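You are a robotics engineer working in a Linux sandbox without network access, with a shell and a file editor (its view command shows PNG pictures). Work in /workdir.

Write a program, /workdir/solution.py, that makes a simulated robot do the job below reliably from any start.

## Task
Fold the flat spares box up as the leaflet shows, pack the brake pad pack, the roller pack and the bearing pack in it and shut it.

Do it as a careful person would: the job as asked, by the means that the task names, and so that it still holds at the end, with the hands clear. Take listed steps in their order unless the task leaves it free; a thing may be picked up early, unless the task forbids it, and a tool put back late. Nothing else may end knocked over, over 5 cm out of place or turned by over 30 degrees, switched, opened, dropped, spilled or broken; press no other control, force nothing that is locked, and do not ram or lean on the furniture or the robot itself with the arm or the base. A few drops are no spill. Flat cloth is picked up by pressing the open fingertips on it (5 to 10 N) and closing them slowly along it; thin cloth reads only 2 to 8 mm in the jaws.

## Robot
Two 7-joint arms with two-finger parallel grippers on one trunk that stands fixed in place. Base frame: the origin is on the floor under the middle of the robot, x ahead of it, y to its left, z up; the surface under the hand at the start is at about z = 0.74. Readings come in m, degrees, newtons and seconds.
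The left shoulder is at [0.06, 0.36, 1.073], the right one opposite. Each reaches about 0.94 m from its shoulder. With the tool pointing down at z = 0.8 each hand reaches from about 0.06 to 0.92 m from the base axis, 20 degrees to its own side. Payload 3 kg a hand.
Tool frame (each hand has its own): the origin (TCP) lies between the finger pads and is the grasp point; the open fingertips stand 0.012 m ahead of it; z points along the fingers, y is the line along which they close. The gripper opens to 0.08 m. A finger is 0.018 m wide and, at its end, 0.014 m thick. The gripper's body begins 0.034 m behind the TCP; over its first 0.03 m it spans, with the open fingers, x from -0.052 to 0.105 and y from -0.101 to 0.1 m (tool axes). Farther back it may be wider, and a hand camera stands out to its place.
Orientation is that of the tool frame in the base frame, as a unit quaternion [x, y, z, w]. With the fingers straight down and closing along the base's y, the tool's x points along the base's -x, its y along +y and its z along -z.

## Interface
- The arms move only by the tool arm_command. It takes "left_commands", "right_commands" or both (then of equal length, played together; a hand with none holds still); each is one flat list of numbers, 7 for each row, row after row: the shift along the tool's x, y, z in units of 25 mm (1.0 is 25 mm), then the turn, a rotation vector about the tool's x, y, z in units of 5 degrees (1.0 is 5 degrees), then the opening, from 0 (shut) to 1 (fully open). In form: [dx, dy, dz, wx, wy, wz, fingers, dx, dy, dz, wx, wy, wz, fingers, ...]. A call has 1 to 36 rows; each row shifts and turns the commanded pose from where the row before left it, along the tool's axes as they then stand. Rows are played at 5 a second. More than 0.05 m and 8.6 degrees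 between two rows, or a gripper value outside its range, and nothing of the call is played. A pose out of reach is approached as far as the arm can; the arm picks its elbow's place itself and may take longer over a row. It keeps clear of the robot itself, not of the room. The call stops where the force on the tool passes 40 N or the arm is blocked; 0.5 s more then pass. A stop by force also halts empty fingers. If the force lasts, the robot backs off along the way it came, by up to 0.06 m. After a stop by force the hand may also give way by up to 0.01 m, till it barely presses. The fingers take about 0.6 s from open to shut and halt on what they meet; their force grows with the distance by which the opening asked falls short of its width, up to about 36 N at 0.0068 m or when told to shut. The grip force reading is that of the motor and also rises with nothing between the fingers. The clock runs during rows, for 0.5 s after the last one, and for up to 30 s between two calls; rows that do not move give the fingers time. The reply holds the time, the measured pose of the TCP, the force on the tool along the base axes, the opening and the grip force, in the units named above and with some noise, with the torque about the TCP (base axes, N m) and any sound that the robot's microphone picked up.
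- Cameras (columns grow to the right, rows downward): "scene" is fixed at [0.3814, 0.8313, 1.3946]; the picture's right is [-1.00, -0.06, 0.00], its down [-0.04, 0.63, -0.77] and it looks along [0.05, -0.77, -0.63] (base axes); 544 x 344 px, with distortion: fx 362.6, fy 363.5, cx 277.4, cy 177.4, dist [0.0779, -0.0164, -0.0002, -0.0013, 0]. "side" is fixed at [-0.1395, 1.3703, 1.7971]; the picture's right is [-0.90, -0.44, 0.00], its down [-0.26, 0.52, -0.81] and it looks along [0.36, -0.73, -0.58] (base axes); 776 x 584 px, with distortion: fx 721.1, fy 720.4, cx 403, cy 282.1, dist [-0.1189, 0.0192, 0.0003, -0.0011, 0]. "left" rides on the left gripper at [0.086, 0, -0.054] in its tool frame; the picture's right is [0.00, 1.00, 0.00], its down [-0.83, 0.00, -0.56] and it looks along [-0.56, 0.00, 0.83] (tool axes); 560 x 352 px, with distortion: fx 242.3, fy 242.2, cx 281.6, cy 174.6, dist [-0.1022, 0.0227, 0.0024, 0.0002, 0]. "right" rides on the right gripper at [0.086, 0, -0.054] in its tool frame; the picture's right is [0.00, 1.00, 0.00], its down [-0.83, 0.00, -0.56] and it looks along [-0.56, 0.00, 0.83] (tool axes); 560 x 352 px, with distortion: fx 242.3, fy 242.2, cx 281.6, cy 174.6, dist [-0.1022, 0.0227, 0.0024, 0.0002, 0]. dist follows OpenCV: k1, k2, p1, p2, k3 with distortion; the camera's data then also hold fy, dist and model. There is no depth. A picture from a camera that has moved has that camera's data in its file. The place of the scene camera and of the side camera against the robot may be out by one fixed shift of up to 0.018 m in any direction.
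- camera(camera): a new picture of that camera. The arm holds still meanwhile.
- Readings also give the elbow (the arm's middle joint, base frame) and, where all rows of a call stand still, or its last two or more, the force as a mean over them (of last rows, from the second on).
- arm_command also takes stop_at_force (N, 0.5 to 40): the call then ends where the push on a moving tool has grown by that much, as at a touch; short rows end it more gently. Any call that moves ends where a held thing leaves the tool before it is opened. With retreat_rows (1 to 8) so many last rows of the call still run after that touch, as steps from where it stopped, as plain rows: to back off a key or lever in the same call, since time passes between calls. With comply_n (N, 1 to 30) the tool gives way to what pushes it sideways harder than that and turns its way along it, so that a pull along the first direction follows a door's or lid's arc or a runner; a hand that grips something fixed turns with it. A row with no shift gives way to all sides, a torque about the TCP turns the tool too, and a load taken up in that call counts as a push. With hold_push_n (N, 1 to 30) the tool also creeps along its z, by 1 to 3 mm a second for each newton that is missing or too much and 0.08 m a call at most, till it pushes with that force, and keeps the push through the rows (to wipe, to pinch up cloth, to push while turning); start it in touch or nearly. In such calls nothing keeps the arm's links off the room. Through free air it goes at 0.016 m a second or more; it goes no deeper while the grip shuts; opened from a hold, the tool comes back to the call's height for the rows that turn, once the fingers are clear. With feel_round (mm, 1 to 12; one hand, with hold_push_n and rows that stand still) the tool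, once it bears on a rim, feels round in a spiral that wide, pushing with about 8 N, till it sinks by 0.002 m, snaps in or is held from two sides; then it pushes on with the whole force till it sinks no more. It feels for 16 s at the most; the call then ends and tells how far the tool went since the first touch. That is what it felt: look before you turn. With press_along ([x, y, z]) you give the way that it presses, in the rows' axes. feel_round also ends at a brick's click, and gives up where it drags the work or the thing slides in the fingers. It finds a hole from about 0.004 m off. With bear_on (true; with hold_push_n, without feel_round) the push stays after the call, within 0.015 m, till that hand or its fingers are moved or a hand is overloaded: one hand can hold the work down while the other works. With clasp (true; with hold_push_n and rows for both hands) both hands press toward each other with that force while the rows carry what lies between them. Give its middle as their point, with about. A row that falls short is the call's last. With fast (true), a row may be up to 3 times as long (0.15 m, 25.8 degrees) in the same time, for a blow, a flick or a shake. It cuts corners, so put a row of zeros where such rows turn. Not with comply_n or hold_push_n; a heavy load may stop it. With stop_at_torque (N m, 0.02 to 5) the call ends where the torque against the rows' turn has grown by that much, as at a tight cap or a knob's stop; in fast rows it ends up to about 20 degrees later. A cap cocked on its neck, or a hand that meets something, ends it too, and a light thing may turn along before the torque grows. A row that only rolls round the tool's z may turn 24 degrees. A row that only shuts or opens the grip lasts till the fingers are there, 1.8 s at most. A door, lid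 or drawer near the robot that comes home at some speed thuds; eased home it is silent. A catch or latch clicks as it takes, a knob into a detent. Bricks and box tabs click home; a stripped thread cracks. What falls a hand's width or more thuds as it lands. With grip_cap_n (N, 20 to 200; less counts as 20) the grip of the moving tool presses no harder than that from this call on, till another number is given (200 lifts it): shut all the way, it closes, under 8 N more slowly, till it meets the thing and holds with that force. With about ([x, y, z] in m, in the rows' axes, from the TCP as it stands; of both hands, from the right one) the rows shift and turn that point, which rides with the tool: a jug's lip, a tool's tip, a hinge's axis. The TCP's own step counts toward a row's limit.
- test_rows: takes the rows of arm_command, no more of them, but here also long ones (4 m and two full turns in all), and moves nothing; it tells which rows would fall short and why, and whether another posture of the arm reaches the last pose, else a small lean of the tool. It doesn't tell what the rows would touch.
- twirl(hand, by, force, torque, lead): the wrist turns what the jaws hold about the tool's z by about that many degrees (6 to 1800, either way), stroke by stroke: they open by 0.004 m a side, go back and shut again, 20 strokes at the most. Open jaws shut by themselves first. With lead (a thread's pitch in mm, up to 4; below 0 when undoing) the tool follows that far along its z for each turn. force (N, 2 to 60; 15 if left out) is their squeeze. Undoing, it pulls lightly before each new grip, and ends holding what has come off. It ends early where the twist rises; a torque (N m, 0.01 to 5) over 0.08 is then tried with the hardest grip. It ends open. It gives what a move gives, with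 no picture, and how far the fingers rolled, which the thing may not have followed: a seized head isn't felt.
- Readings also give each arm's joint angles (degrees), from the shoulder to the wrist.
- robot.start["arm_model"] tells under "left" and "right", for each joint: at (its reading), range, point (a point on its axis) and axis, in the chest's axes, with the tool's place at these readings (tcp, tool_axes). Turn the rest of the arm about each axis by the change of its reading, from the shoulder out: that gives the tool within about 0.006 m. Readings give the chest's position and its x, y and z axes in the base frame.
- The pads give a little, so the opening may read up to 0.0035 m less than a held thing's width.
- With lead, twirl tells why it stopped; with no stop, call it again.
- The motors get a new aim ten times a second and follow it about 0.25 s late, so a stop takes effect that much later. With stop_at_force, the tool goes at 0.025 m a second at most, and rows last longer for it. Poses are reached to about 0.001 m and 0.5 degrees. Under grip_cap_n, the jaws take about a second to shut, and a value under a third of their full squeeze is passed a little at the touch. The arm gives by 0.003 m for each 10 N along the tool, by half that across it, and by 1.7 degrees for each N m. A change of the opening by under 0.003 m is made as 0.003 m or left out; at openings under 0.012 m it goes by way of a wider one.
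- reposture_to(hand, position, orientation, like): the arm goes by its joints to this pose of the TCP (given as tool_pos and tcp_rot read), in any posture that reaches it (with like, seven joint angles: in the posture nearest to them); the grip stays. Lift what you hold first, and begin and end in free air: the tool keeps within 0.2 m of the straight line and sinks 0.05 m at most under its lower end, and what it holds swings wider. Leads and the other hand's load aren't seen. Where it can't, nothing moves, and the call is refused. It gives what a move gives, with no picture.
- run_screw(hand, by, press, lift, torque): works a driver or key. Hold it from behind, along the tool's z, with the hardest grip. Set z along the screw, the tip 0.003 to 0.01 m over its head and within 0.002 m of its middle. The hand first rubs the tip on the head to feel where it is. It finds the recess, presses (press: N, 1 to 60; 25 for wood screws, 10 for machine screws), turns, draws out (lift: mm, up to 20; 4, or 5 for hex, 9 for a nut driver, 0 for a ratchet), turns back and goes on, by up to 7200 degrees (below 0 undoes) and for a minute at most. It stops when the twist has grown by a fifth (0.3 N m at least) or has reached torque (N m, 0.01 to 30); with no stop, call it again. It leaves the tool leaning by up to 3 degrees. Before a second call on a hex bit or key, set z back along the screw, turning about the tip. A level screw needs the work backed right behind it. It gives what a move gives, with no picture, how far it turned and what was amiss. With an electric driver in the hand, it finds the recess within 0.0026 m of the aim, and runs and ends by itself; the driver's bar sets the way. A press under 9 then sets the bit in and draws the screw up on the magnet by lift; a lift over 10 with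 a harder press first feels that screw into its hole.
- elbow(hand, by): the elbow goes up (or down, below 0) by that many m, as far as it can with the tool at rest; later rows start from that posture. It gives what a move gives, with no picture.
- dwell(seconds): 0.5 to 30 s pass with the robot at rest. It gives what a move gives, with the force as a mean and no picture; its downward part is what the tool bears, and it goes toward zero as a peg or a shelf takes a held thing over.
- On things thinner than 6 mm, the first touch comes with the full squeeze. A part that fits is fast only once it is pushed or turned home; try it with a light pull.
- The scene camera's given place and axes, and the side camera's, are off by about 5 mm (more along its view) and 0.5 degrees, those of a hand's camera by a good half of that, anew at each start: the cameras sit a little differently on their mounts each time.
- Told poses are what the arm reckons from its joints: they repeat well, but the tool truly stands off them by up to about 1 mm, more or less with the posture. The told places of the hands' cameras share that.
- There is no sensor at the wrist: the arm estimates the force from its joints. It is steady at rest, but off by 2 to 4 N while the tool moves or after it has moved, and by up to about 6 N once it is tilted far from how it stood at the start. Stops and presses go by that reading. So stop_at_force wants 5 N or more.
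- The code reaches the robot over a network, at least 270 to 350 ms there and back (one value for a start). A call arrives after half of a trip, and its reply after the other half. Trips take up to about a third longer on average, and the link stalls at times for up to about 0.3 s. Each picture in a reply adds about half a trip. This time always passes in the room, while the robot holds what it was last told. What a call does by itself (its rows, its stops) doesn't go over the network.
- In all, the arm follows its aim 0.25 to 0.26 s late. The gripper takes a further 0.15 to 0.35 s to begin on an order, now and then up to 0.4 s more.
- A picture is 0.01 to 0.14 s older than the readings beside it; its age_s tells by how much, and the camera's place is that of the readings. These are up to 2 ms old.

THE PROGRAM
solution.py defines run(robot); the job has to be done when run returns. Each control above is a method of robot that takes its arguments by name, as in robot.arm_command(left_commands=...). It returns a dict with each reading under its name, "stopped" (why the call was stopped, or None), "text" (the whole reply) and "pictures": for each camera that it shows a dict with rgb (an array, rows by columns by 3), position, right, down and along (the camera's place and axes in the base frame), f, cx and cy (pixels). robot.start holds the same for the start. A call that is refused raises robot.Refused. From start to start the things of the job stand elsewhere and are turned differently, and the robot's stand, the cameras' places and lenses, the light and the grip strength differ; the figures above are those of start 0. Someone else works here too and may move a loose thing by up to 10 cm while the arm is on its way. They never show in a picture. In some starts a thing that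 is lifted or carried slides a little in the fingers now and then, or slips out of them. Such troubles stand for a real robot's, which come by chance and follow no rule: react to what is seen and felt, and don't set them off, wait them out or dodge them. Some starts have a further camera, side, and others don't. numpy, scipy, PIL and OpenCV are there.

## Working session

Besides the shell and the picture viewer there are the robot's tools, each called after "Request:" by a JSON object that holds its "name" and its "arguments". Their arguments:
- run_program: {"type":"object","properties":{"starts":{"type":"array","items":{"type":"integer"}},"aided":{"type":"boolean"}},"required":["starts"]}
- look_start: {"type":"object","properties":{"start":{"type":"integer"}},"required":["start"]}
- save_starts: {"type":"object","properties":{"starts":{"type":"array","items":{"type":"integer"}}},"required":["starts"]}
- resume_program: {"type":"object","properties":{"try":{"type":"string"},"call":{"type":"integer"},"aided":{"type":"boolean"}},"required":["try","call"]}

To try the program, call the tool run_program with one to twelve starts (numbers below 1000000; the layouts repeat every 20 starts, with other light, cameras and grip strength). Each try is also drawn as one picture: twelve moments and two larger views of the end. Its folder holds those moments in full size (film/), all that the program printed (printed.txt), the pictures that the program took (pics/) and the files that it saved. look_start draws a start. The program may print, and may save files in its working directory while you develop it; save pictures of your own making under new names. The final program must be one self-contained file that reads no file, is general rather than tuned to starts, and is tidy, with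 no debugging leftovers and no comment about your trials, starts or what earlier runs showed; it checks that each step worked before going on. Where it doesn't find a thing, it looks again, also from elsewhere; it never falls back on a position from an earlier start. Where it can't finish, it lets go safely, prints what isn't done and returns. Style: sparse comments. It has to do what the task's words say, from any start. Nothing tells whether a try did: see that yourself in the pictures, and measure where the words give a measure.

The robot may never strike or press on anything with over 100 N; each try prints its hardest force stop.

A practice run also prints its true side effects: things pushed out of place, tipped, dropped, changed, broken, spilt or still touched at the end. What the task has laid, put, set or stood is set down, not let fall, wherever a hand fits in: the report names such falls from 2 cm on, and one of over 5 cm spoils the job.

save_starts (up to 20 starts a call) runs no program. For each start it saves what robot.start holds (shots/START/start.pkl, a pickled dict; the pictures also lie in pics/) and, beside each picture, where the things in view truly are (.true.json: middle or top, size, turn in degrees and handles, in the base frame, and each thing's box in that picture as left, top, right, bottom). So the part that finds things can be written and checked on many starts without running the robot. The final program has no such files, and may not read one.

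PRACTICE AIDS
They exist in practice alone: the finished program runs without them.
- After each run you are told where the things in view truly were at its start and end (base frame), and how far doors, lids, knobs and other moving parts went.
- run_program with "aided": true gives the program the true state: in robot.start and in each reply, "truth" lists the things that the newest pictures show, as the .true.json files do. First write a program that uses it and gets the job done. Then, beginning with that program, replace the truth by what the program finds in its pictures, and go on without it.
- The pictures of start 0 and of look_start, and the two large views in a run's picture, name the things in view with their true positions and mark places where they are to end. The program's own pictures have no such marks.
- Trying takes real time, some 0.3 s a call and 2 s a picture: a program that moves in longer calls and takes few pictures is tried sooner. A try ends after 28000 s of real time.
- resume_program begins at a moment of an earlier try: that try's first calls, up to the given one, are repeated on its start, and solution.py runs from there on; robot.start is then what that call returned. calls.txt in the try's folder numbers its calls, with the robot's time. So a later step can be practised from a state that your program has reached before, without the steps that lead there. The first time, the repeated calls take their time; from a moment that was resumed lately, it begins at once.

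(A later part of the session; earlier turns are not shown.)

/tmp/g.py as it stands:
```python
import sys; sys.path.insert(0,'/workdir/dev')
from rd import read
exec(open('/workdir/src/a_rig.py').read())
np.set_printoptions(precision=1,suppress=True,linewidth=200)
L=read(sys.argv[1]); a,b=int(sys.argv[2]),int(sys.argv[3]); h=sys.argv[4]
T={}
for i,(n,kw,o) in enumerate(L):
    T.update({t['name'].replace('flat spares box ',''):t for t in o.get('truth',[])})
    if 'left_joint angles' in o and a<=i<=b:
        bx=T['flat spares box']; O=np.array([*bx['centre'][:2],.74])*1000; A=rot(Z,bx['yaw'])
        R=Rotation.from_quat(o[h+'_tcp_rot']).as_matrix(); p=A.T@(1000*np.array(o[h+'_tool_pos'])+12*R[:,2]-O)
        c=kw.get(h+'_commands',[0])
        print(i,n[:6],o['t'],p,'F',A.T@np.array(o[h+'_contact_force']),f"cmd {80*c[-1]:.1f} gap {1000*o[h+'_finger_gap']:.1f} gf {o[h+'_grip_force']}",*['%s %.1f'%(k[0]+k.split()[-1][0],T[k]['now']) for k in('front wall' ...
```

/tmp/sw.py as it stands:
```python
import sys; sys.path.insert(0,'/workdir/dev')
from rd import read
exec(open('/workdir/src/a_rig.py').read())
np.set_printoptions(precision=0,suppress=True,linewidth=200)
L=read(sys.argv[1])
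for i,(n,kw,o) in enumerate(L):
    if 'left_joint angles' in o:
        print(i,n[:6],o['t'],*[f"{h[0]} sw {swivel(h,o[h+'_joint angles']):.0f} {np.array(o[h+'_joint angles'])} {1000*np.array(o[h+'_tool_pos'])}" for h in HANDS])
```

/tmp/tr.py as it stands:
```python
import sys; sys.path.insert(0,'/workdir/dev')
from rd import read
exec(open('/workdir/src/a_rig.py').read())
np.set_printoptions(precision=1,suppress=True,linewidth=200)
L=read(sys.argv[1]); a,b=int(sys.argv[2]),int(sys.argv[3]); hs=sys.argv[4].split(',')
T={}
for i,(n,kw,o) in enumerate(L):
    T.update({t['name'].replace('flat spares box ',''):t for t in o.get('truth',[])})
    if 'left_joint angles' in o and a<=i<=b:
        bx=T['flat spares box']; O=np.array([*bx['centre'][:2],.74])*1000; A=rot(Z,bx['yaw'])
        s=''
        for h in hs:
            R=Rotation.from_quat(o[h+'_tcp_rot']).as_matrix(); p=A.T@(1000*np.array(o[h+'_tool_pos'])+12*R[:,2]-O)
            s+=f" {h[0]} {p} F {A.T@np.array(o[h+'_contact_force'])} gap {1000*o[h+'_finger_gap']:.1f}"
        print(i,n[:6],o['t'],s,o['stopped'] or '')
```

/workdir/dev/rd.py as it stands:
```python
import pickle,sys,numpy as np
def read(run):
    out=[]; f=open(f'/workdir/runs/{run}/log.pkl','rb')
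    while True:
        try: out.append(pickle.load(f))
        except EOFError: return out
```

```bash
cd /workdir; grep -v "^  \(press\|top r\|load\|pack \|put\)" runs/072_start12/trace.txt | sed -n '/== fold up the back wall/,$p' | cut -c1-190; grep -v "^  \(top r\|load\|pack \|put\)" runs/072_start0/trace.txt | sed -n '/== shut the lid/,$p' | cut -c1-190
```

```text
== fold up the back wall c266 t552 55 40
LOOK c271 t562 [413.4  45.6   9.9] 112/139 err [-1.5  1.2  0. ] b 0+0 ffe 90-8 nfe 90-7 wt 79+4 bw -0-0
  tray grip 9.2 [-0.5 -0.4  0.2]
  ## 88 [ 1.3 85.4 88. ] 10.0 86 bw=86 fw=90 iw=102 nbe=92 nfe=90 ns=89 fbe=91 ffe=90 fs=89 wt=78
LOOK c281 t591 [506.9 -14.   25. ] 170/184 err [-0.2  1.3  0.1] b 34-0 ffe 90-10 nfe 90-7 wt 76+7 iw 103-6 bw 0-1
== fold up the near wing c281 t591 60 28
LOOK c284 t595 [507.4 -14.1  25. ] 127/137 err [0.4 1.2 0.1] ffe 90-10 nfe 90-7 wt 76+7 iw 103-5 nw 0+1
  lift right lev 0.7 z 1.7 edge -1.0 give 4.0 push 9.0
LOOK c301 t626 [510.4 -11.6  24.9] 45/49 err [1.6 3.4 0.3] ffe 90-10 nfe 90-7 wt 76+7 iw 103-5 nw 5-0
>> Not done yet: fold up the near wing.
LOOK c306 t631 [508.8 -13.7  24.7] 125/136 err [0.1 1.2 0.1] ffe 90-10 nfe 90-7 wt 76+7 iw 103-5 nw 5+1
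  lift right lev 0.5 z 1.0 edge -1.6 give 4.4 push 9.3
LOOK c324 t663 [510.5 -12.   24.5] 45/51 err [1.  2.8 0.3] ffe 90-10 nfe 90-7 wt 76+7 iw 103-5 nw 13-0
  bend [-2.4  0.4  1.7] [-2.7 -0.8  4. ]
  ## top [-2.2 13.1 49. ] 24.0 34 bw=34 fw=90 iw=103 nbe=92 nfe=90 nw=150 ns=89 fbe=91 ffe=90 fs=89 wt=76
LOOK c331 t686 [509.6 -13.4  24.4] 126/134 err [0.4 1.4 0.2] ffe 90-10 nfe 90-7 wt 76+7 iw 103-6 nw 90-1
== fold up the far wing c331 t686 65 32
LOOK c335 t690 [509.4 -13.8  24.4] 118/124 err [0.2 1.  0.1] ffe 90-10 nfe 90-7 wt 76+7 iw 103-6 fw 0+1
  lift left lev -0.0 z 1.5 edge -1.2 give 3.5 push 11.5
LOOK c354 t723 [507.7 -14.   24.6] 40/43 err [-1.5 -0.4 -0.1] ffe 90-10 nfe 90-7 wt 76+7 iw 103-6 fw 12-1
  bend [ 0.4 -0.2  1.1] [2.9 1.5 0.1]
  ## top [ 1.5 14.6 49. ] 25.0 33 bw=33 fw=90 iw=103 nbe=91 nfe=90 nw=90 ns=89 fbe=91 ffe=90 fw=151 fs=89 wt=76
LOOK c361 t746 [509.5 -12.6  24.7] 124/132 err [0.4 1.2 0.2] ffe 90-10 nfe 90-7 wt 76+7 iw 103-6 fw 90-1
POSTURE REFUSED left [0, 335, 130] 58
== fold up the flap c364 t753 38 44
POSTURE REFUSED left [  0.  357.5 120.9] 57.85173523785575
POSTURE REFUSED left [  0.  357.5 120.9] 57.85173523785575
POSTURE REFUSED left [  0.  357.5 120.9] 57.85173523785575
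POSTURE REFUSED left [  0.  357.5 120.9] 57.85173523785575
POSTURE REFUSED left [  0.  357.5 120.9] 57.85173523785575
LOOK c377 t761 [509.4 -12.9  24.8] 91/100 err [0.4 0.8 0.2] ffe 90-10 nfe 90-7 wt 76+7 iw 103-6 f 0+1
  lift left lev 0.3 z 1.6 edge -1.4 give 3.3 push 13.4
LOOK c396 t795 [510.3 -13.9  24.6] 27/27 err [-0.5  0.2 -0.1] ffe 90-10 nfe 90-7 wt 76+7 iw 103-6 f 10+1
  bend [-0.9  0.1  1.1] [-1.8  3.6 -1.3]
  ## top [ 0.6 13.9 49. ] 25.0 33 bw=33 fw=90 iw=103 nbe=91 nfe=90 nw=89 ns=89 f=110 fbe=91 ffe=90 fw=90 fs=89 wt=76
LOOK c403 t816 [510.9 -13.5  24.9] 82/90 err [0.2 0.5 0.1] ffe 90-10 nfe 90-7 wt 76+7 iw 103-6 f 64-1
== stand the tray on its base c403 t816 -7 46
LOOK c407 t822 [510.5 -13.8  24.9] 103/140 err [-0.1  0.2  0.1] b 33+1 ffe 90-10 nfe 90-9 wt 76+6 iw 103-6 bw 0-1
  tray grip 9.2 [-2.   0.2 -0.8]
LOOK c414 t839 [480.3  10.    8.1] 75/92 err [-0.3  0.3  0.1] b 0+0 ffe 90-8 nfe 90-7 wt 74+8 iw 105-7 bw 32-0
== pack the brake pad pack c414 t839 -20 44
== pack the roller pack c428 t864 -20 49
== pack the bearing pack c442 t890 -20 34
== shut the lid c459 t921 -20 36
LOOK c462 t926 [480.2   9.2   8.2] 31/39 err [-0.5 -0.5  0.2] ffe 90-7 nfe 90-5 wt 74+7 iw 105-7 bw 32+59 lid -1+88
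  ## 112 [0.9 0.6 1. ] 8.0 0 bw=32 fw=90 iw=105 nbe=91 nfe=90 nw=89 ns=89 lid=-1 f=64 fbe=91 ffe=90 fw=90 fs=89 wt=74
LOOK c468 t937 [479.5  10.3   8.1] 30/44 err [-1.1  0.6  0.1] ffe 90-7 nfe 90-6 wt 74+7 iw 105-7 bw 32+58 lid -1+58 f 64-24
  ## 266 [ 1.4 -0.5  1. ] 8.0 0 bw=32 fw=90 iw=105 nbe=91 nfe=90 nw=89 ns=89 lid=-1 f=64 fbe=91 ffe=90 fw=90 fs=89 wt=74
  ## 169 [ 1.4 -0.5  1. ] 8.0 0 bw=32 fw=90 iw=105 nbe=91 nfe=90 nw=89 ns=89 lid=-1 f=64 fbe=91 ffe=90 fw=90 fs=89 wt=74
  ## 182 [ 1.4 -0.5  1. ] 8.0 0 bw=32 fw=90 iw=105 nbe=91 nfe=90 nw=89 ns=89 lid=-1 f=64 fbe=91 ffe=90 fw=90 fs=89 wt=74
[-0.9  0.2 -0.9] [-0.7  0.7 -2.2]
LOOK c478 t968 [479.8   9.5   8.1] 59/71 err [-0.8 -0.1  0.1] ffe 90-8 nfe 90-7 wt 74+7 iw 105-7 bw 32+60 lid -1+88 f 64+26
>> The box is folded, packed and shut.
== shut the lid c436 t936 -19 51
LOOK c439 t940 [481.6  10.2   7.8] 32/43 err [ 0.3 -0.1 -0.1] ns 89+4 nbe 91-4 ffe 90-9 nfe 90-5 wt 77+4 iw 102-4 bw 33+59 lid -1+72 f 63+6
  ## 112 [-0.6 -0.1  1. ] 8.0 0 bw=33 fw=90 iw=102 nbe=91 nfe=90 nw=92 ns=89 lid=-1 f=63 fbe=91 ffe=90 fw=89 fs=89 wt=77
LOOK c445 t951 [480.9  11.3   7.8] 24/39 err [-0.3  1.  -0.1] nbe 91-4 ffe 90-8 nfe 90-5 iw 102-4 bw 33+57 lid -1+56 f 63-23
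  ## 266 [-0.1 -1.3  1. ] 8.0 0 bw=33 fw=90 iw=102 nbe=91 nfe=90 nw=92 ns=89 lid=-1 f=63 fbe=91 ffe=90 fw=89 fs=89 wt=77
  ## 169 [-0.1 -1.3  1. ] 8.0 0 bw=33 fw=90 iw=102 nbe=91 nfe=90 nw=92 ns=89 lid=-1 f=63 fbe=91 ffe=90 fw=89 fs=89 wt=77
  ## 182 [-0.1 -1.3  1. ] 8.0 0 bw=33 fw=90 iw=102 nbe=91 nfe=90 nw=92 ns=89 lid=-1 f=63 fbe=91 ffe=90 fw=89 fs=89 wt=77
[ 0.1 -0.5  0.2] [-1.  -1.1  0.3]
LOOK c455 t983 [481.5  10.1   8.1] 57/73 err [ 0.2 -0.2  0.2] ffe 90-8 nfe 90-5 iw 102-4 bw 33+59 lid -1+87 f 63-23
>> The box is folded, packed and shut.
```

View /workdir/runs/072_start12/film.png

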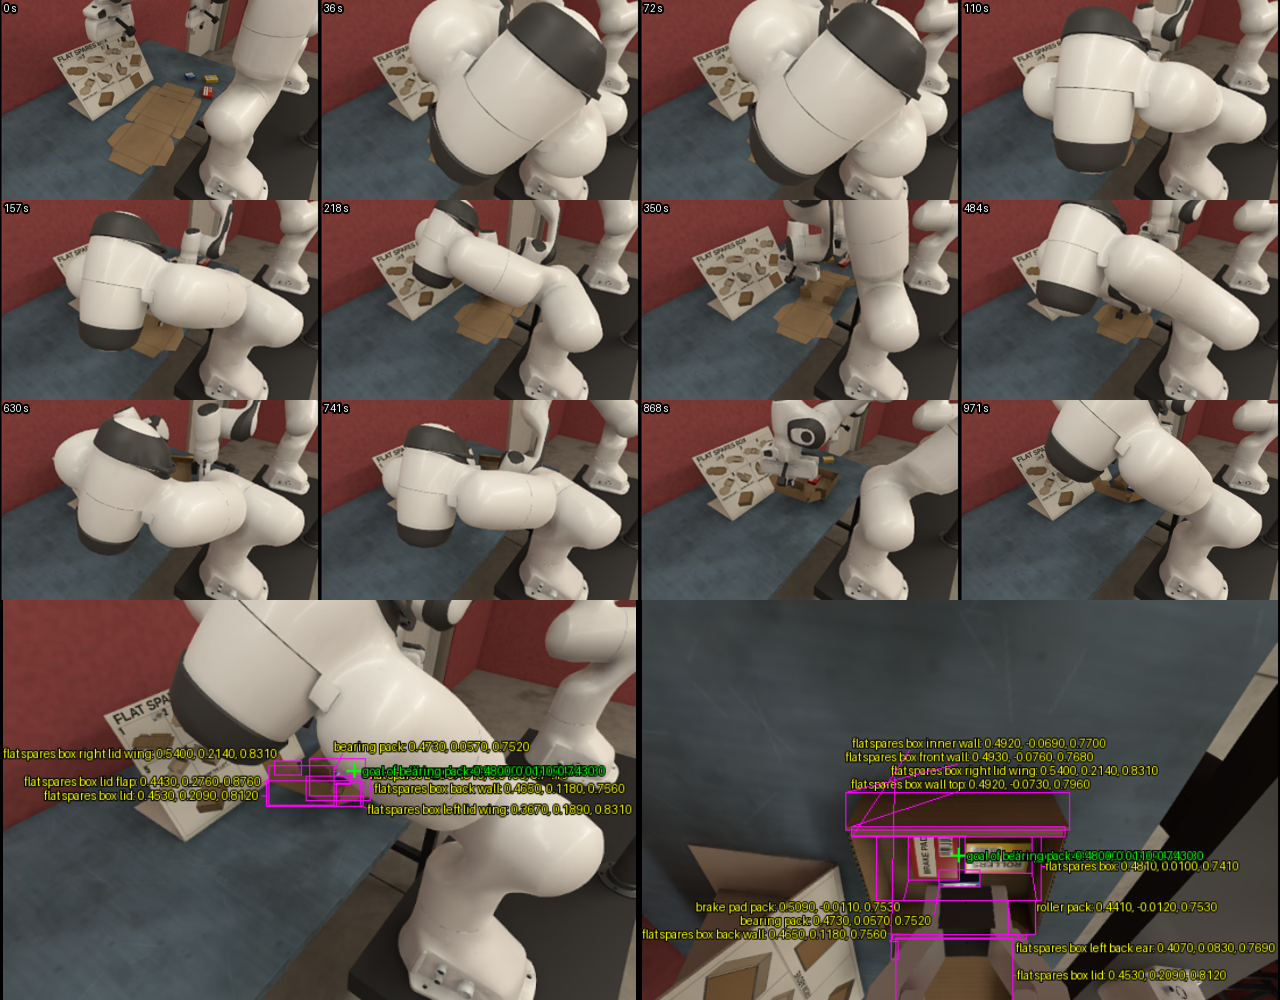

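```bash
cd /workdir; sed -n '/== slide/,/== fold up the far side/p' runs/072_start12/trace.txt | cut -c1-120;  python3 /tmp/tr.py 072_start12 66 110 left,right | cut -c1-150 | grep -v reposture | head -40
```

```text
== slide the blank within reach of both hands c57 t100 60 38
LOOK c60 t103 [413.5 204.6  11.2] 182/185 err [-0.7  0.4  0.1] 
  press left [-0.1  0.2  4.4] [-2.   5.1 12.2] 0.5
  press right [-0.4  1.1  6. ] [-2.  -1.9 14.5] 1.7
>> Not done yet: slide the blank within reach of both hands (stopped in row 8 (left hand): the force on the tool passed 
UNSURE [410.1 191.3   0.1  10.7   0.4   0.3  -0.    0.4   0.4   0.    0.    0.9   0.1  -0.   -0.3  -0.8   0.5  -0.1  -0.
find_box 0.9685856 10.674192403657488 [412 172   0]
LOOK c73 t124 [414.2 169.6  10.6] 186/191 err [-0.6  0.2  0.1] 
  press left [0.2 0.2 3.9] [ 0.6  3.6 14.6] 0.5
  press right [0.6 0.1 4.5] [-3.4 -2.6 12.9] 0.8
>> Not done yet: slide the blank within reach of both hands (stopped in row 10 (left hand): the force on the tool passed
UNSURE [408.2 157.7  -0.1  10.    0.7   0.3  -0.2   0.7   0.7   0.1   0.1   1.1   0.1  -0.    0.3  -0.2   0.4  -0.3  -0.
find_box 0.9629794 9.988095319674189 [416 120   0]
LOOK c85 t144 [414.2 123.2   9.9] 175/179 err [-0.8  0.3  0.1] 
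  press left [0.9 0.5 4. ] [-2.   3.5 14.1] -0.2
  press right [0.1 0.7 5. ] [-0.3 -4.1 15.4] 2.0
LOOK c97 t165 [412.8  42.8   9.1] 202/208 err [-0.7  0.1  0.2] 
== fold up the far side wall c99 t173 54 37
66 arm_co 115.2  l [ 29.  191.    4.5] F [-2.1  5.7 15.4] gap 80.0 r [  -0.5 -113.3    5.2] F [-1.5 -1.3 12.1] gap 79.6 
67 arm_co 116.4  l [ 29.  191.    4.5] F [-2.   5.7 15.3] gap 80.0 r [  -0.4 -113.3    5.2] F [-2.  -2.  14.5] gap 79.6 
68 arm_co 118.8  l [ 25.3 186.7   5. ] F [ 1.2 -1.1  1.3] gap 80.0 r [  -2.6 -116.7    5.4] F [ 1.  -0.9  1.9] gap 79.6 stopped in row 8 (left hand): 
69 arm_co 120.8  l [ 29.1 186.6 169.9] F [-0.5 -1.  -0.9] gap 80.0 r [  -4.5 -116.5    5.5] F [1.5 0.2 1.6] gap 79.6 
70 arm_co 122.8  l [ 29.3 186.5 169.9] F [-0.7 -0.7 -0.2] gap 80.0 r [  -4.6 -116.4  169.6] F [ 0.3 -0.6  1.6] gap 79.6 
71 arm_co 124.0  l [ 35.2 225.3 130.1] F [-0.6 -0.3 -1.1] gap 80.0 r [  6.  -79.6 129.8] F [-0.  -1.7  1.7] gap 79.6 
74 arm_co 127.3  l [ 30.1 190.2  14.7] F [1.7 2.  0.5] gap 80.0 r [  6.  -79.9 129.8] F [ 0.6 -2.1  0.9] gap 79.6 
75 arm_co 129.7  l [ 30.7 190.7   4.8] F [1.3 2.2 8. ] gap 79.8 r [  6.1 -79.8 129.8] F [ 0.7 -1.9  1. ] gap 79.6 
76 arm_co 130.9  l [ 30.7 190.7   4.6] F [ 0.6  3.6 14.6] gap 79.8 r [  6.  -79.7 129.8] F [ 0.6 -2.   0.9] gap 79.6 
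77 arm_co 132.5  l [ 30.7 190.7   4.6] F [ 0.4  3.4 14.1] gap 79.8 r [  -1.3 -113.7   13.5] F [0.  0.2 0.8] gap 79.6 
78 arm_co 134.9  l [ 30.8 190.7   4.6] F [ 1.   3.4 14.2] gap 79.8 r [  -0.9 -114.2    5.2] F [-2.6 -1.6  8. ] gap 79.6 
79 arm_co 136.1  l [ 30.7 190.6   4.7] F [ 1.1  3.4 14.1] gap 79.8 r [  -0.8 -114.2    5.1] F [-3.5 -2.6 12.9] gap 79.6 
80 arm_co 138.9  l [ 25.4 182.2   4.9] F [-0.3 -0.5  0.2] gap 80.0 r [  -3.3 -120.     5.3] F [-0.7  1.1  2.9] gap 79.6 stopped in row 10 (left hand):
81 arm_co 140.9  l [ 25.5 182.2 170.3] F [-1.9  0.8 -1.7] gap 80.0 r [  -3.3 -119.7    5.4] F [0.1 0.3 1.7] gap 79.6 
82 arm_co 143.0  l [ 25.7 182.1 170.1] F [-1.6  0.6 -1.6] gap 80.0 r [  -3.5 -119.   170. ] F [-0.6 -2.6  2. ] gap 79.6 
83 arm_co 144.2  l [ 35.4 235.4 129.5] F [ 0.6 -0.1  0.3] gap 80.0 r [  8.4 -68.8 129.8] F [-0.1 -2.6  1.2] gap 79.6 
86 arm_co 147.6  l [ 30.2 190.   14.2] F [-0.6 -0.8 -0.2] gap 80.0 r [  8.4 -68.4 129.9] F [-0.7 -1.7  1.6] gap 79.6 
87 arm_co 150.0  l [ 30.4 190.8   4.9] F [-1.7  2.7 10.8] gap 79.8 r [  8.4 -68.3 129.9] F [-0.5 -1.7  1.7] gap 79.6 
88 arm_co 151.3  l [ 30.5 190.8   4.9] F [-1.7  2.7 10.8] gap 79.8 r [  8.4 -68.3 129.9] F [-0.5 -1.7  1.7] gap 79.6 
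89 arm_co 152.5  l [ 30.5 190.8   4.8] F [-2.   3.5 14.1] gap 79.8 r [  8.3 -68.3 129.9] F [-0.5 -1.8  1.6] gap 79.6 
90 arm_co 154.3  l [ 30.5 190.8   4.8] F [-2.4  3.2 14.5] gap 79.8 r [  -1.2 -114.7   14.8] F [0.3 0.5 2. ] gap 79.6 
91 arm_co 156.7  l [ 30.5 190.8   4.8] F [-1.7  3.4 13.8] gap 79.8 r [  -0.9 -113.9    5.1] F [ 0.4 -3.  10.1] gap 79.6 
92 arm_co 157.9  l [ 30.5 190.8   4.9] F [-1.7  3.1 13.8] gap 79.8 r [  -0.9 -113.9    5. ] F [-0.2 -3.4 12.8] gap 79.6 
93 arm_co 159.1  l [ 30.5 190.8   4.9] F [-1.6  3.2 13.7] gap 79.8 r [  -0.9 -113.9    5. ] F [-0.3 -4.1 15.4] gap 79.6 
94 arm_co 162.6  l [ 23.4 177.6   4.6] F [ 0.5  5.2 12.4] gap 80.0 r [  -5.  -124.3    5.1] F [ 0.2  5.2 11.3] gap 79.6 
95 arm_co 164.6  l [ 25.2 177.7 188.8] F [-0.7 -1.3 -0.9] gap 80.0 r [  -3.7 -122.4  190.3] F [1.3 0.4 0.2] gap 79.6 
98 repost 169.0  l [150.   39.8 200.3] F [-0.5  0.4 -0.6] gap 80.0 r [  -4.1 -122.4  190.5] F [2.6 0.2 3.3] gap 79.6 
99 repost 172.6  l [149.8  39.8 200.3] F [-0.3 -0.1 -1.4] gap 80.0 r [-60.2 -60.3 199.7] F [ 0.7 -0.7  1.6] gap 79.6 
100 arm_co 174.0  l [153.6  15.8 121.1] F [-0.1 -0.2 -1.7] gap 0.0 r [-45.6  -9.6 125.5] F [ 1.5 -0.7  1.7] gap 59.6 
103 arm_co 177.2  l [153.7  15.5 120.6] F [-0.5  0.2 -2.1] gap 0.0 r [-45.8  -7.9  15.6] F [ 0.2 -0.5  1.5] gap 59.6 
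104 arm_co 179.6  l [153.6  15.5 120.6] F [-0.6 -0.3 -2.1] gap 0.0 r [-44.6  -8.4   5.6] F [ 0.1 -1.3 14. ] gap 59.6 
105 arm_co 181.0  l [153.6  15.5 120.6] F [-0.6 -0.4 -2.1] gap 0.0 r [-44.6  -8.4   5.5] F [-0.2 -3.  22.8] gap 59.6 
106 arm_co 182.2  l [153.6  15.5 120.6] F [-0.6 -0.3 -2. ] gap 0.0 r [-44.6  -8.4   5.5] F [-0.1 -3.1 22.7] gap 59.6 
107 arm_co 183.4  l [153.6  15.4 120.6] F [-0.6 -0.3 -2.1] gap 0.0 r [-44.6  -8.3   5.5] F [-0.3 -3.6 25.8] gap 59.6 
108 arm_co 185.6  l [140.1  17.    6.7] F [-1.5  1.  -0.7] gap 0.0 r [-44.6  -8.3   5.5] F [-0.2 -3.5 25.8] gap 59.6 
109 arm_co 187.4  l [140.1  17.2   3.9] F [-3.5  2.6  5.7] gap 0.0 r [-44.5  -8.3   5.5] F [-0.1 -3.3 25.4] gap 59.6 
110 arm_co 189.0  l [168.5  17.6  10.3] F [-0.3  1.   0.5] gap 0.0 r [-44.6  -8.3   5.5] F [-0.1 -3.7 25.7] gap 59.6 
```

```bash
cd /workdir; sed -n '/== slide/,/== fold up the far side/p' runs/072_start11/trace.txt | cut -c1-120; sed -n '/== fold up the front wall/,$p' runs/072_start11/trace.txt | cut -c1-150 | head -24; sed -n '/== slide/,/== fold up the far side/p' runs/072_start0/trace.txt | cut -c1-120
```

```text
== slide the blank within reach of both hands c42 t74 57 46
LOOK c45 t77 [537.3 150.7 -27.8] 183/187 err [-0.7  0.9 -0. ] 
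  press left [-0.4  0.1  5.1] [-3.6  1.  11.3] -0.40000000000000013
  press right [-0.2  1.8  7.7] [ 0.3 -4.  16.8] 2.0000000000000004
UNSURE [518.   52.    0.   18.    0.2  -0.1  -0.2   0.6   0.3   0.   -0.2   0.9  -0.1  -0.1   0.4   0.4   0.1  -0.2   0.
find_box 0.95202076 12.038436275632993 [532  64   0]
LOOK c57 t102 [528.6  64.   10.8] 214/218 err [ 0.   0.  -0.1] 
>> Not done yet: slide the blank within reach of both hands.
LOOK c60 t106 [528.3  63.9  10.9] 174/184 err [-0.3 -0.1 -0.1] 
  press left [0.2 0.7 4.7] [-0.5  2.4 11.2] -0.9000000000000002
  press right [0.9 1.9 6.3] [-1.1 -1.6 13.5] 1.2000000000000002
LOOK c71 t124 [525.3  54.1  17.9] 225/232 err [-0.1  0.3 -0. ] 
== fold up the far side wall c73 t132 54 35
== fold up the front wall c173 t367 51 32
LOOK c176 t370 [529.6  54.9  18.2] 110/126 err [ 0.3  0.4 -0. ] fw 0+2
  press left [ 0.3 -0.4  6.7] [-1.3  3.6 20.4] -2.4
  lift right lev 0.4 z 0.7 edge -1.3 give 6.7 push 7.7
  top r -2.4 [ 0.6 -9.9  4.8]
  lift right lev 0.4 z 0.3 edge 0.5 give 4.7 push 6.6
  top r -3.9 [ 0.6 -5.2  4.4]
LOOK c202 t426 [528.7  55.   18.4] 31/32 err [-0.9  0.6  0.2] fw 11+0
  bend [-0.1 -1.3  0.4] [ 0.4 -1.4 -0.1]
  ## top [ 0.6  0.8 20. ] 18.0 10 bw=6 fw=77 iw=2 nbe=93 nfe=88 ns=87 lid=4 fbe=94 ffe=88 fs=86 wt=3
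>> Not done yet: fold up the front wall (stopped in row 9 (left hand): the force on the tool passed its limit at 40 N (the readings are from after the
LOOK c211 t448 [529.6  54.5  18.2] 100/117 err [ 0.1  0.1 -0. ] nfe 81-4 fw 41+2
== lock the inner wall c211 t448 49 29
LOOK c215 t452 [529.6  54.8  18.2] 138/158 err [ 0.1  0.4 -0. ] fw 41+1 wt 1-1 iw 1-1
  press left [ 0.  -0.7  7.5] [-0.9  4.1 21.8] -1.3
  ## over [ 0.2 -0.9  1. ] 18.0 0 fw=91 iw=56 nbe=93 nfe=97 ns=84 fbe=94 ffe=96 fs=84 wt=50
  ## pinched [-0.5  0.4  2. ] 18.0 0 bw=-1 fw=90 iw=120 nbe=93 nfe=90 ns=88 fbe=94 ffe=90 fs=88 wt=59
[0.9 0.3 1.3] [-0.1  1.7  5.4] 9.0 
  tabs 8.5 [  0.9 -83.2  12.5] [-9.6 -0.4 37.1] 9.0 14.7 
  ##  [-0.5  0.4  2. ] 18.0 0 bw=-1 fw=90 iw=114 nbe=93 nfe=90 ns=88 lid=1 fbe=94 ffe=90 fs=88 wt=66
>> Not done yet: lock the inner wall (stopped in row 2 (right hand): the force on the tool passed its limit at 41 N (the readings are from after the s
LOOK c242 t513 [528.   61.9  18.4] 101/123 err [ 0.2 -0.  -0.1] ffe 86-4 nfe 86-4 fw 51+7 wt 36-7 iw 70+4
  press left [-1.1 -0.9  6.9] [-1.2  4.3 21.4] -0.7
  ## over [-0.9  0.4  8. ] 18.0 4 bw=3 fw=85 iw=70 nbe=92 nfe=89 ns=88 lid=1 fbe=93 ffe=89 fs=88 wt=36
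== slide the blank within reach of both hands c58 t110 81 35
LOOK c62 t116 [423.5 100.3  28.3] 182/184 err [-0.8 -0.4  0. ] 
  press left [ 0.2 -0.8  3.5] [-2.6  4.5 15.2] 0.7
  press right [ 0.2 -0.1  4.6] [-5.  -0.  12.7] -1.4
LOOK c74 t138 [401.4  32.6  10.5] 208/211 err [-0.9 -0.1 -0. ] 
== fold up the far side wall c76 t146 53 37
```

```bash
cd /workdir; python3 /tmp/tr.py 072_start11 203 209 left,right | cut -c1-150; python3 /tmp/sw.py 072_start11 | awk '$1>=205 && $1<=208' | cut -c1-80;  python3 /tmp/sw.py 072_start12 | awk '$1==67 || $1==68 || $1==79 || $1==80 || $1==93 || $1==94' | cut -c1-80; echo; python3 /tmp/g.py 072_start11 224 262 right | cut -c1-130 | head -28
```

```text
203 arm_co 428.0  l [ -0.1 165.4   4.5] F [-1.5  3.3 21. ] gap 76.3 r [   0.5 -220.7    8. ] F [1.4 1.5 1.6] gap 0.0 
204 arm_co 436.0  l [  0.3 163.1   4.5] F [-1.1  2.7 20.4] gap 76.3 r [  0.  -97.4 102.5] F [ 0.4 -1.4 -0.1] gap 0.0 
205 dwell 440.9  l [  0.3 163.1   4.5] F [-1.1  3.  20.3] gap 76.3 r [  0.1 -97.6 102.4] F [ 0.5 -1.3  0.1] gap 0.0 
206 arm_co 443.7  l [  0.4 164.3   5. ] F [-0.8  0.8  2. ] gap 76.3 r [   0.6 -141.7  143.1] F [0.6 1.7 1.3] gap 0.0 stopped in row 9 (left hand): the
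207 arm_co 445.7  l [  0.9 164.9 169.7] F [ 0.9 -1.  -1.5] gap 76.3 r [   1.2 -141.   142.6] F [0.5 2.5 0.8] gap 0.0 
208 arm_co 446.9  l [  1.1 164.6 169.5] F [ 0.9 -1.2 -1.6] gap 76.3 r [   1.1 -141.9  169.1] F [ 0.9 -0.4  1.3] gap 0.0 
209 arm_co 448.4  l [ -1.2 165.  124.7] F [ 0.3 -0.9 -1.3] gap 76.3 r [   1.9 -206.7  120.8] F [2.  1.7 1.9] gap 0.0 
205 dwell 440.9 l sw 50 [-58.  58.  59. 140. -88.  36.  -0.] [478. 213. 756.] r 
206 arm_co 443.7 l sw 50 [-58.  57.  59. 140. -88.  36.  -0.] [478. 213. 757.] r
207 arm_co 445.7 l sw 51 [-80.  51.  92. 147. -62.  49. -13.] [478. 213. 922.] r
208 arm_co 446.9 l sw 51 [-80.  51.  92. 147. -62.  49. -13.] [478. 213. 921.] r
67 arm_co 116.4 l sw 51 [-86.  54.  67. 152. -95.  59. -17.] [406. 394. 756.] r 
68 arm_co 118.8 l sw 53 [-80.  55.  68. 152. -94.  62. -12.] [408. 355. 757.] r 
79 arm_co 136.1 l sw 52 [-81.  55.  68. 152. -94.  61. -13.] [409. 360. 756.] r 
80 arm_co 138.9 l sw 55 [-72.  58.  68. 150. -92.  64.  -7.] [409. 304. 757.] r 
93 arm_co 159.1 l sw 55 [-74.  58.  68. 150. -93.  64.  -8.] [412. 314. 757.] r 
94 arm_co 162.6 l sw 60 [-58.  63.  69. 145. -90.  69.   2.] [410. 221. 756.] r 

224 arm_co 478.8 [  1.3 -75.9  19.2] F [ 0.  -1.3  3.9] cmd 24.0 gap 22.7 gf 3.1 fw 90.2 wt 57.8 iw 102.3  {}
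225 arm_co 480.6 [  1.8 -78.7  18.7] F [-0.5 -1.1  2. ] cmd 0.0 gap 18.7 gf 2.4 fw 89.7 wt 57.7 iw 108.1  {'grip_cap_n': 200}
226 arm_co 483.6 [  1.6 -83.5  17.3] F [-0.1  1.7  5.4] cmd 0.0 gap 9.0 gf 14.5 fw 90.5 wt 59.4 iw 120.1  {'grip_cap_n': 200}
227 arm_co 486.5 [  1.4 -83.4  13.6] F [2.1 3.8 1.6] cmd 8.5 gap 9.0 gf 14.3 fw 90.5 wt 59.2 iw 120.3  {}
228 arm_co 489.3 [  1.6 -83.4  13.1] F [-5.3  1.5 21.1] cmd 8.5 gap 9.0 gf 14.1 fw 90.5 wt 60.4 iw 119.1  {}
229 arm_co 490.7 [  1.7 -83.4  12.9] F [-5.7  0.8 28.5] cmd 8.5 gap 9.0 gf 14.0 fw 90.4 wt 61.0 iw 118.5  {}
230 arm_co 492.2 [  1.9 -83.4  12.6] F [-8.9 -0.1 35. ] cmd 8.5 gap 9.0 gf 14.2 fw 90.3 wt 63.2 iw 116.5  {}
231 arm_co 493.4 [  1.7 -83.6  12.5] F [-9.6 -0.5 37.1] cmd 8.5 gap 9.0 gf 14.7 fw 90.2 wt 66.1 iw 113.8  {}
232 arm_co 496.2 [  0.7 -83.7  14.2] F [ 1.3  1.9 -0.6] cmd 8.9 gap 9.4 gf 2.0 fw 90.3 wt 62.9 iw 116.6  {}
233 arm_co 498.9 [  0.9 -83.7  12.8] F [-6.2  0.6 17. ] cmd 8.9 gap 9.0 gf 28.4 fw 90.3 wt 62.8 iw 116.9  {}
234 arm_co 500.3 [  1.1 -83.7  12.8] F [-9.7 -1.1 27.6] cmd 8.9 gap 9.0 gf 28.1 fw 90.3 wt 62.9 iw 116.8  {}
235 arm_co 501.8 [  1.2 -83.7  12.6] F [-13.4  -2.6  35.1] cmd 8.9 gap 9.0 gf 28.1 fw 90.3 wt 63.5 iw 116.2  {}
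236 arm_co 503.6 [  0.7 -82.8  12.5] F [-1.4 -0.8  4.9] cmd 8.9 gap 9.0 gf 28.4 fw 90.2 wt 65.1 iw 114.7  {}
237 arm_co 505.8 [  1.3 -83.3  12.6] F [2.6 0.2 3.7] cmd 0.0 gap 9.0 gf 28.2 fw 90.2 wt 65.1 iw 114.7  {}
238 arm_co 507.6 [  1.2 -83.2  13.1] F [1.7 0.4 3.4] cmd 34.0 gap 34.2 gf 1.0 fw 90.3 wt 60.5 iw 103.7  {}
239 arm_co 510.1 [  1.1 -90.  169. ] F [0.8 0.6 0.7] cmd 34.0 gap 33.8 gf 0.0 fw 51.2 wt 36.0 iw 70.4  {}
240 arm_co 513.4 [  -0.2 -156.   129.6] F [1.4 0.2 0.9] cmd 34.0 gap 33.8 gf 0.2 fw 51.2 wt 36.0 iw 70.4  {}
243 arm_co 516.7 [  -0.2 -156.3  129.9] F [ 1.7 -1.   0.1] cmd 0.0 gap 33.8 gf 0.1 fw 51.2 wt 36.0 iw 70.4  {}
244 arm_co 518.3 [  -0.3 -156.4  129.9] F [1.2 0.8 1.1] cmd 0.0 gap 33.8 gf 0.1 fw 51.2 wt 36.0 iw 70.4  {}
245 arm_co 520.8 [  -0.4 -156.4  130. ] F [1.3 1.  1.2] cmd 0.0 gap 33.8 gf 0.1 fw 51.2 wt 36.0 iw 70.4  {}
246 arm_co 522.2 [  -0.4 -156.3  130.1] F [1.3 1.1 1.2] cmd 0.0 gap 33.8 gf 0.0 fw 51.2 wt 36.0 iw 70.4  {}
247 arm_co 526.0 [ -0.3 -86.5  34.1] F [1.4 1.2 0.1] cmd 80.0 gap 79.6 gf 0.1 fw 51.2 wt 35.9 iw 70.4  {}
248 arm_co 528.7 [  0.7 -48.7  46.6] F [ 1.2 -2.1  0.1] cmd 80.0 gap 79.9 gf 0.3 fw 85.3 wt 35.9 iw 70.2  {}
249 arm_co 533.6 [ -0.  -70.4  18.7] F [2.9 9.5 2.7] cmd 24.0 gap 38.5 gf 23.0 fw 86.6 wt 10.7 iw 126.1  {}
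250 arm_co 537.3 [ -0.  -71.6  15.1] F [ 1.6 15.7  0.6] cmd 0.0 gap 34.9 gf 25.1 fw 88.1 wt 13.9 iw 128.9  {'grip_cap_n': 200}
251 arm_co 539.3 [ -0.3 -81.5  14.6] F [ 3.6 -0.1  0.2] cmd 0.0 gap 22.3 gf 24.7 fw 90.5 wt 38.4 iw 129.1  {}
252 arm_co 542.1 [  0.1 -82.6 169.4] F [1.  1.2 0.9] cmd 0.0 gap 8.6 gf 28.0 fw 90.5 wt 58.6 iw 120.8  {}
253 arm_co 545.4 [  0.4 -83.3 129.2] F [ 0.8 -1.3  0.3] cmd 0.0 gap 8.6 gf 27.7 fw 90.5 wt 58.9 iw 120.6  {}
```

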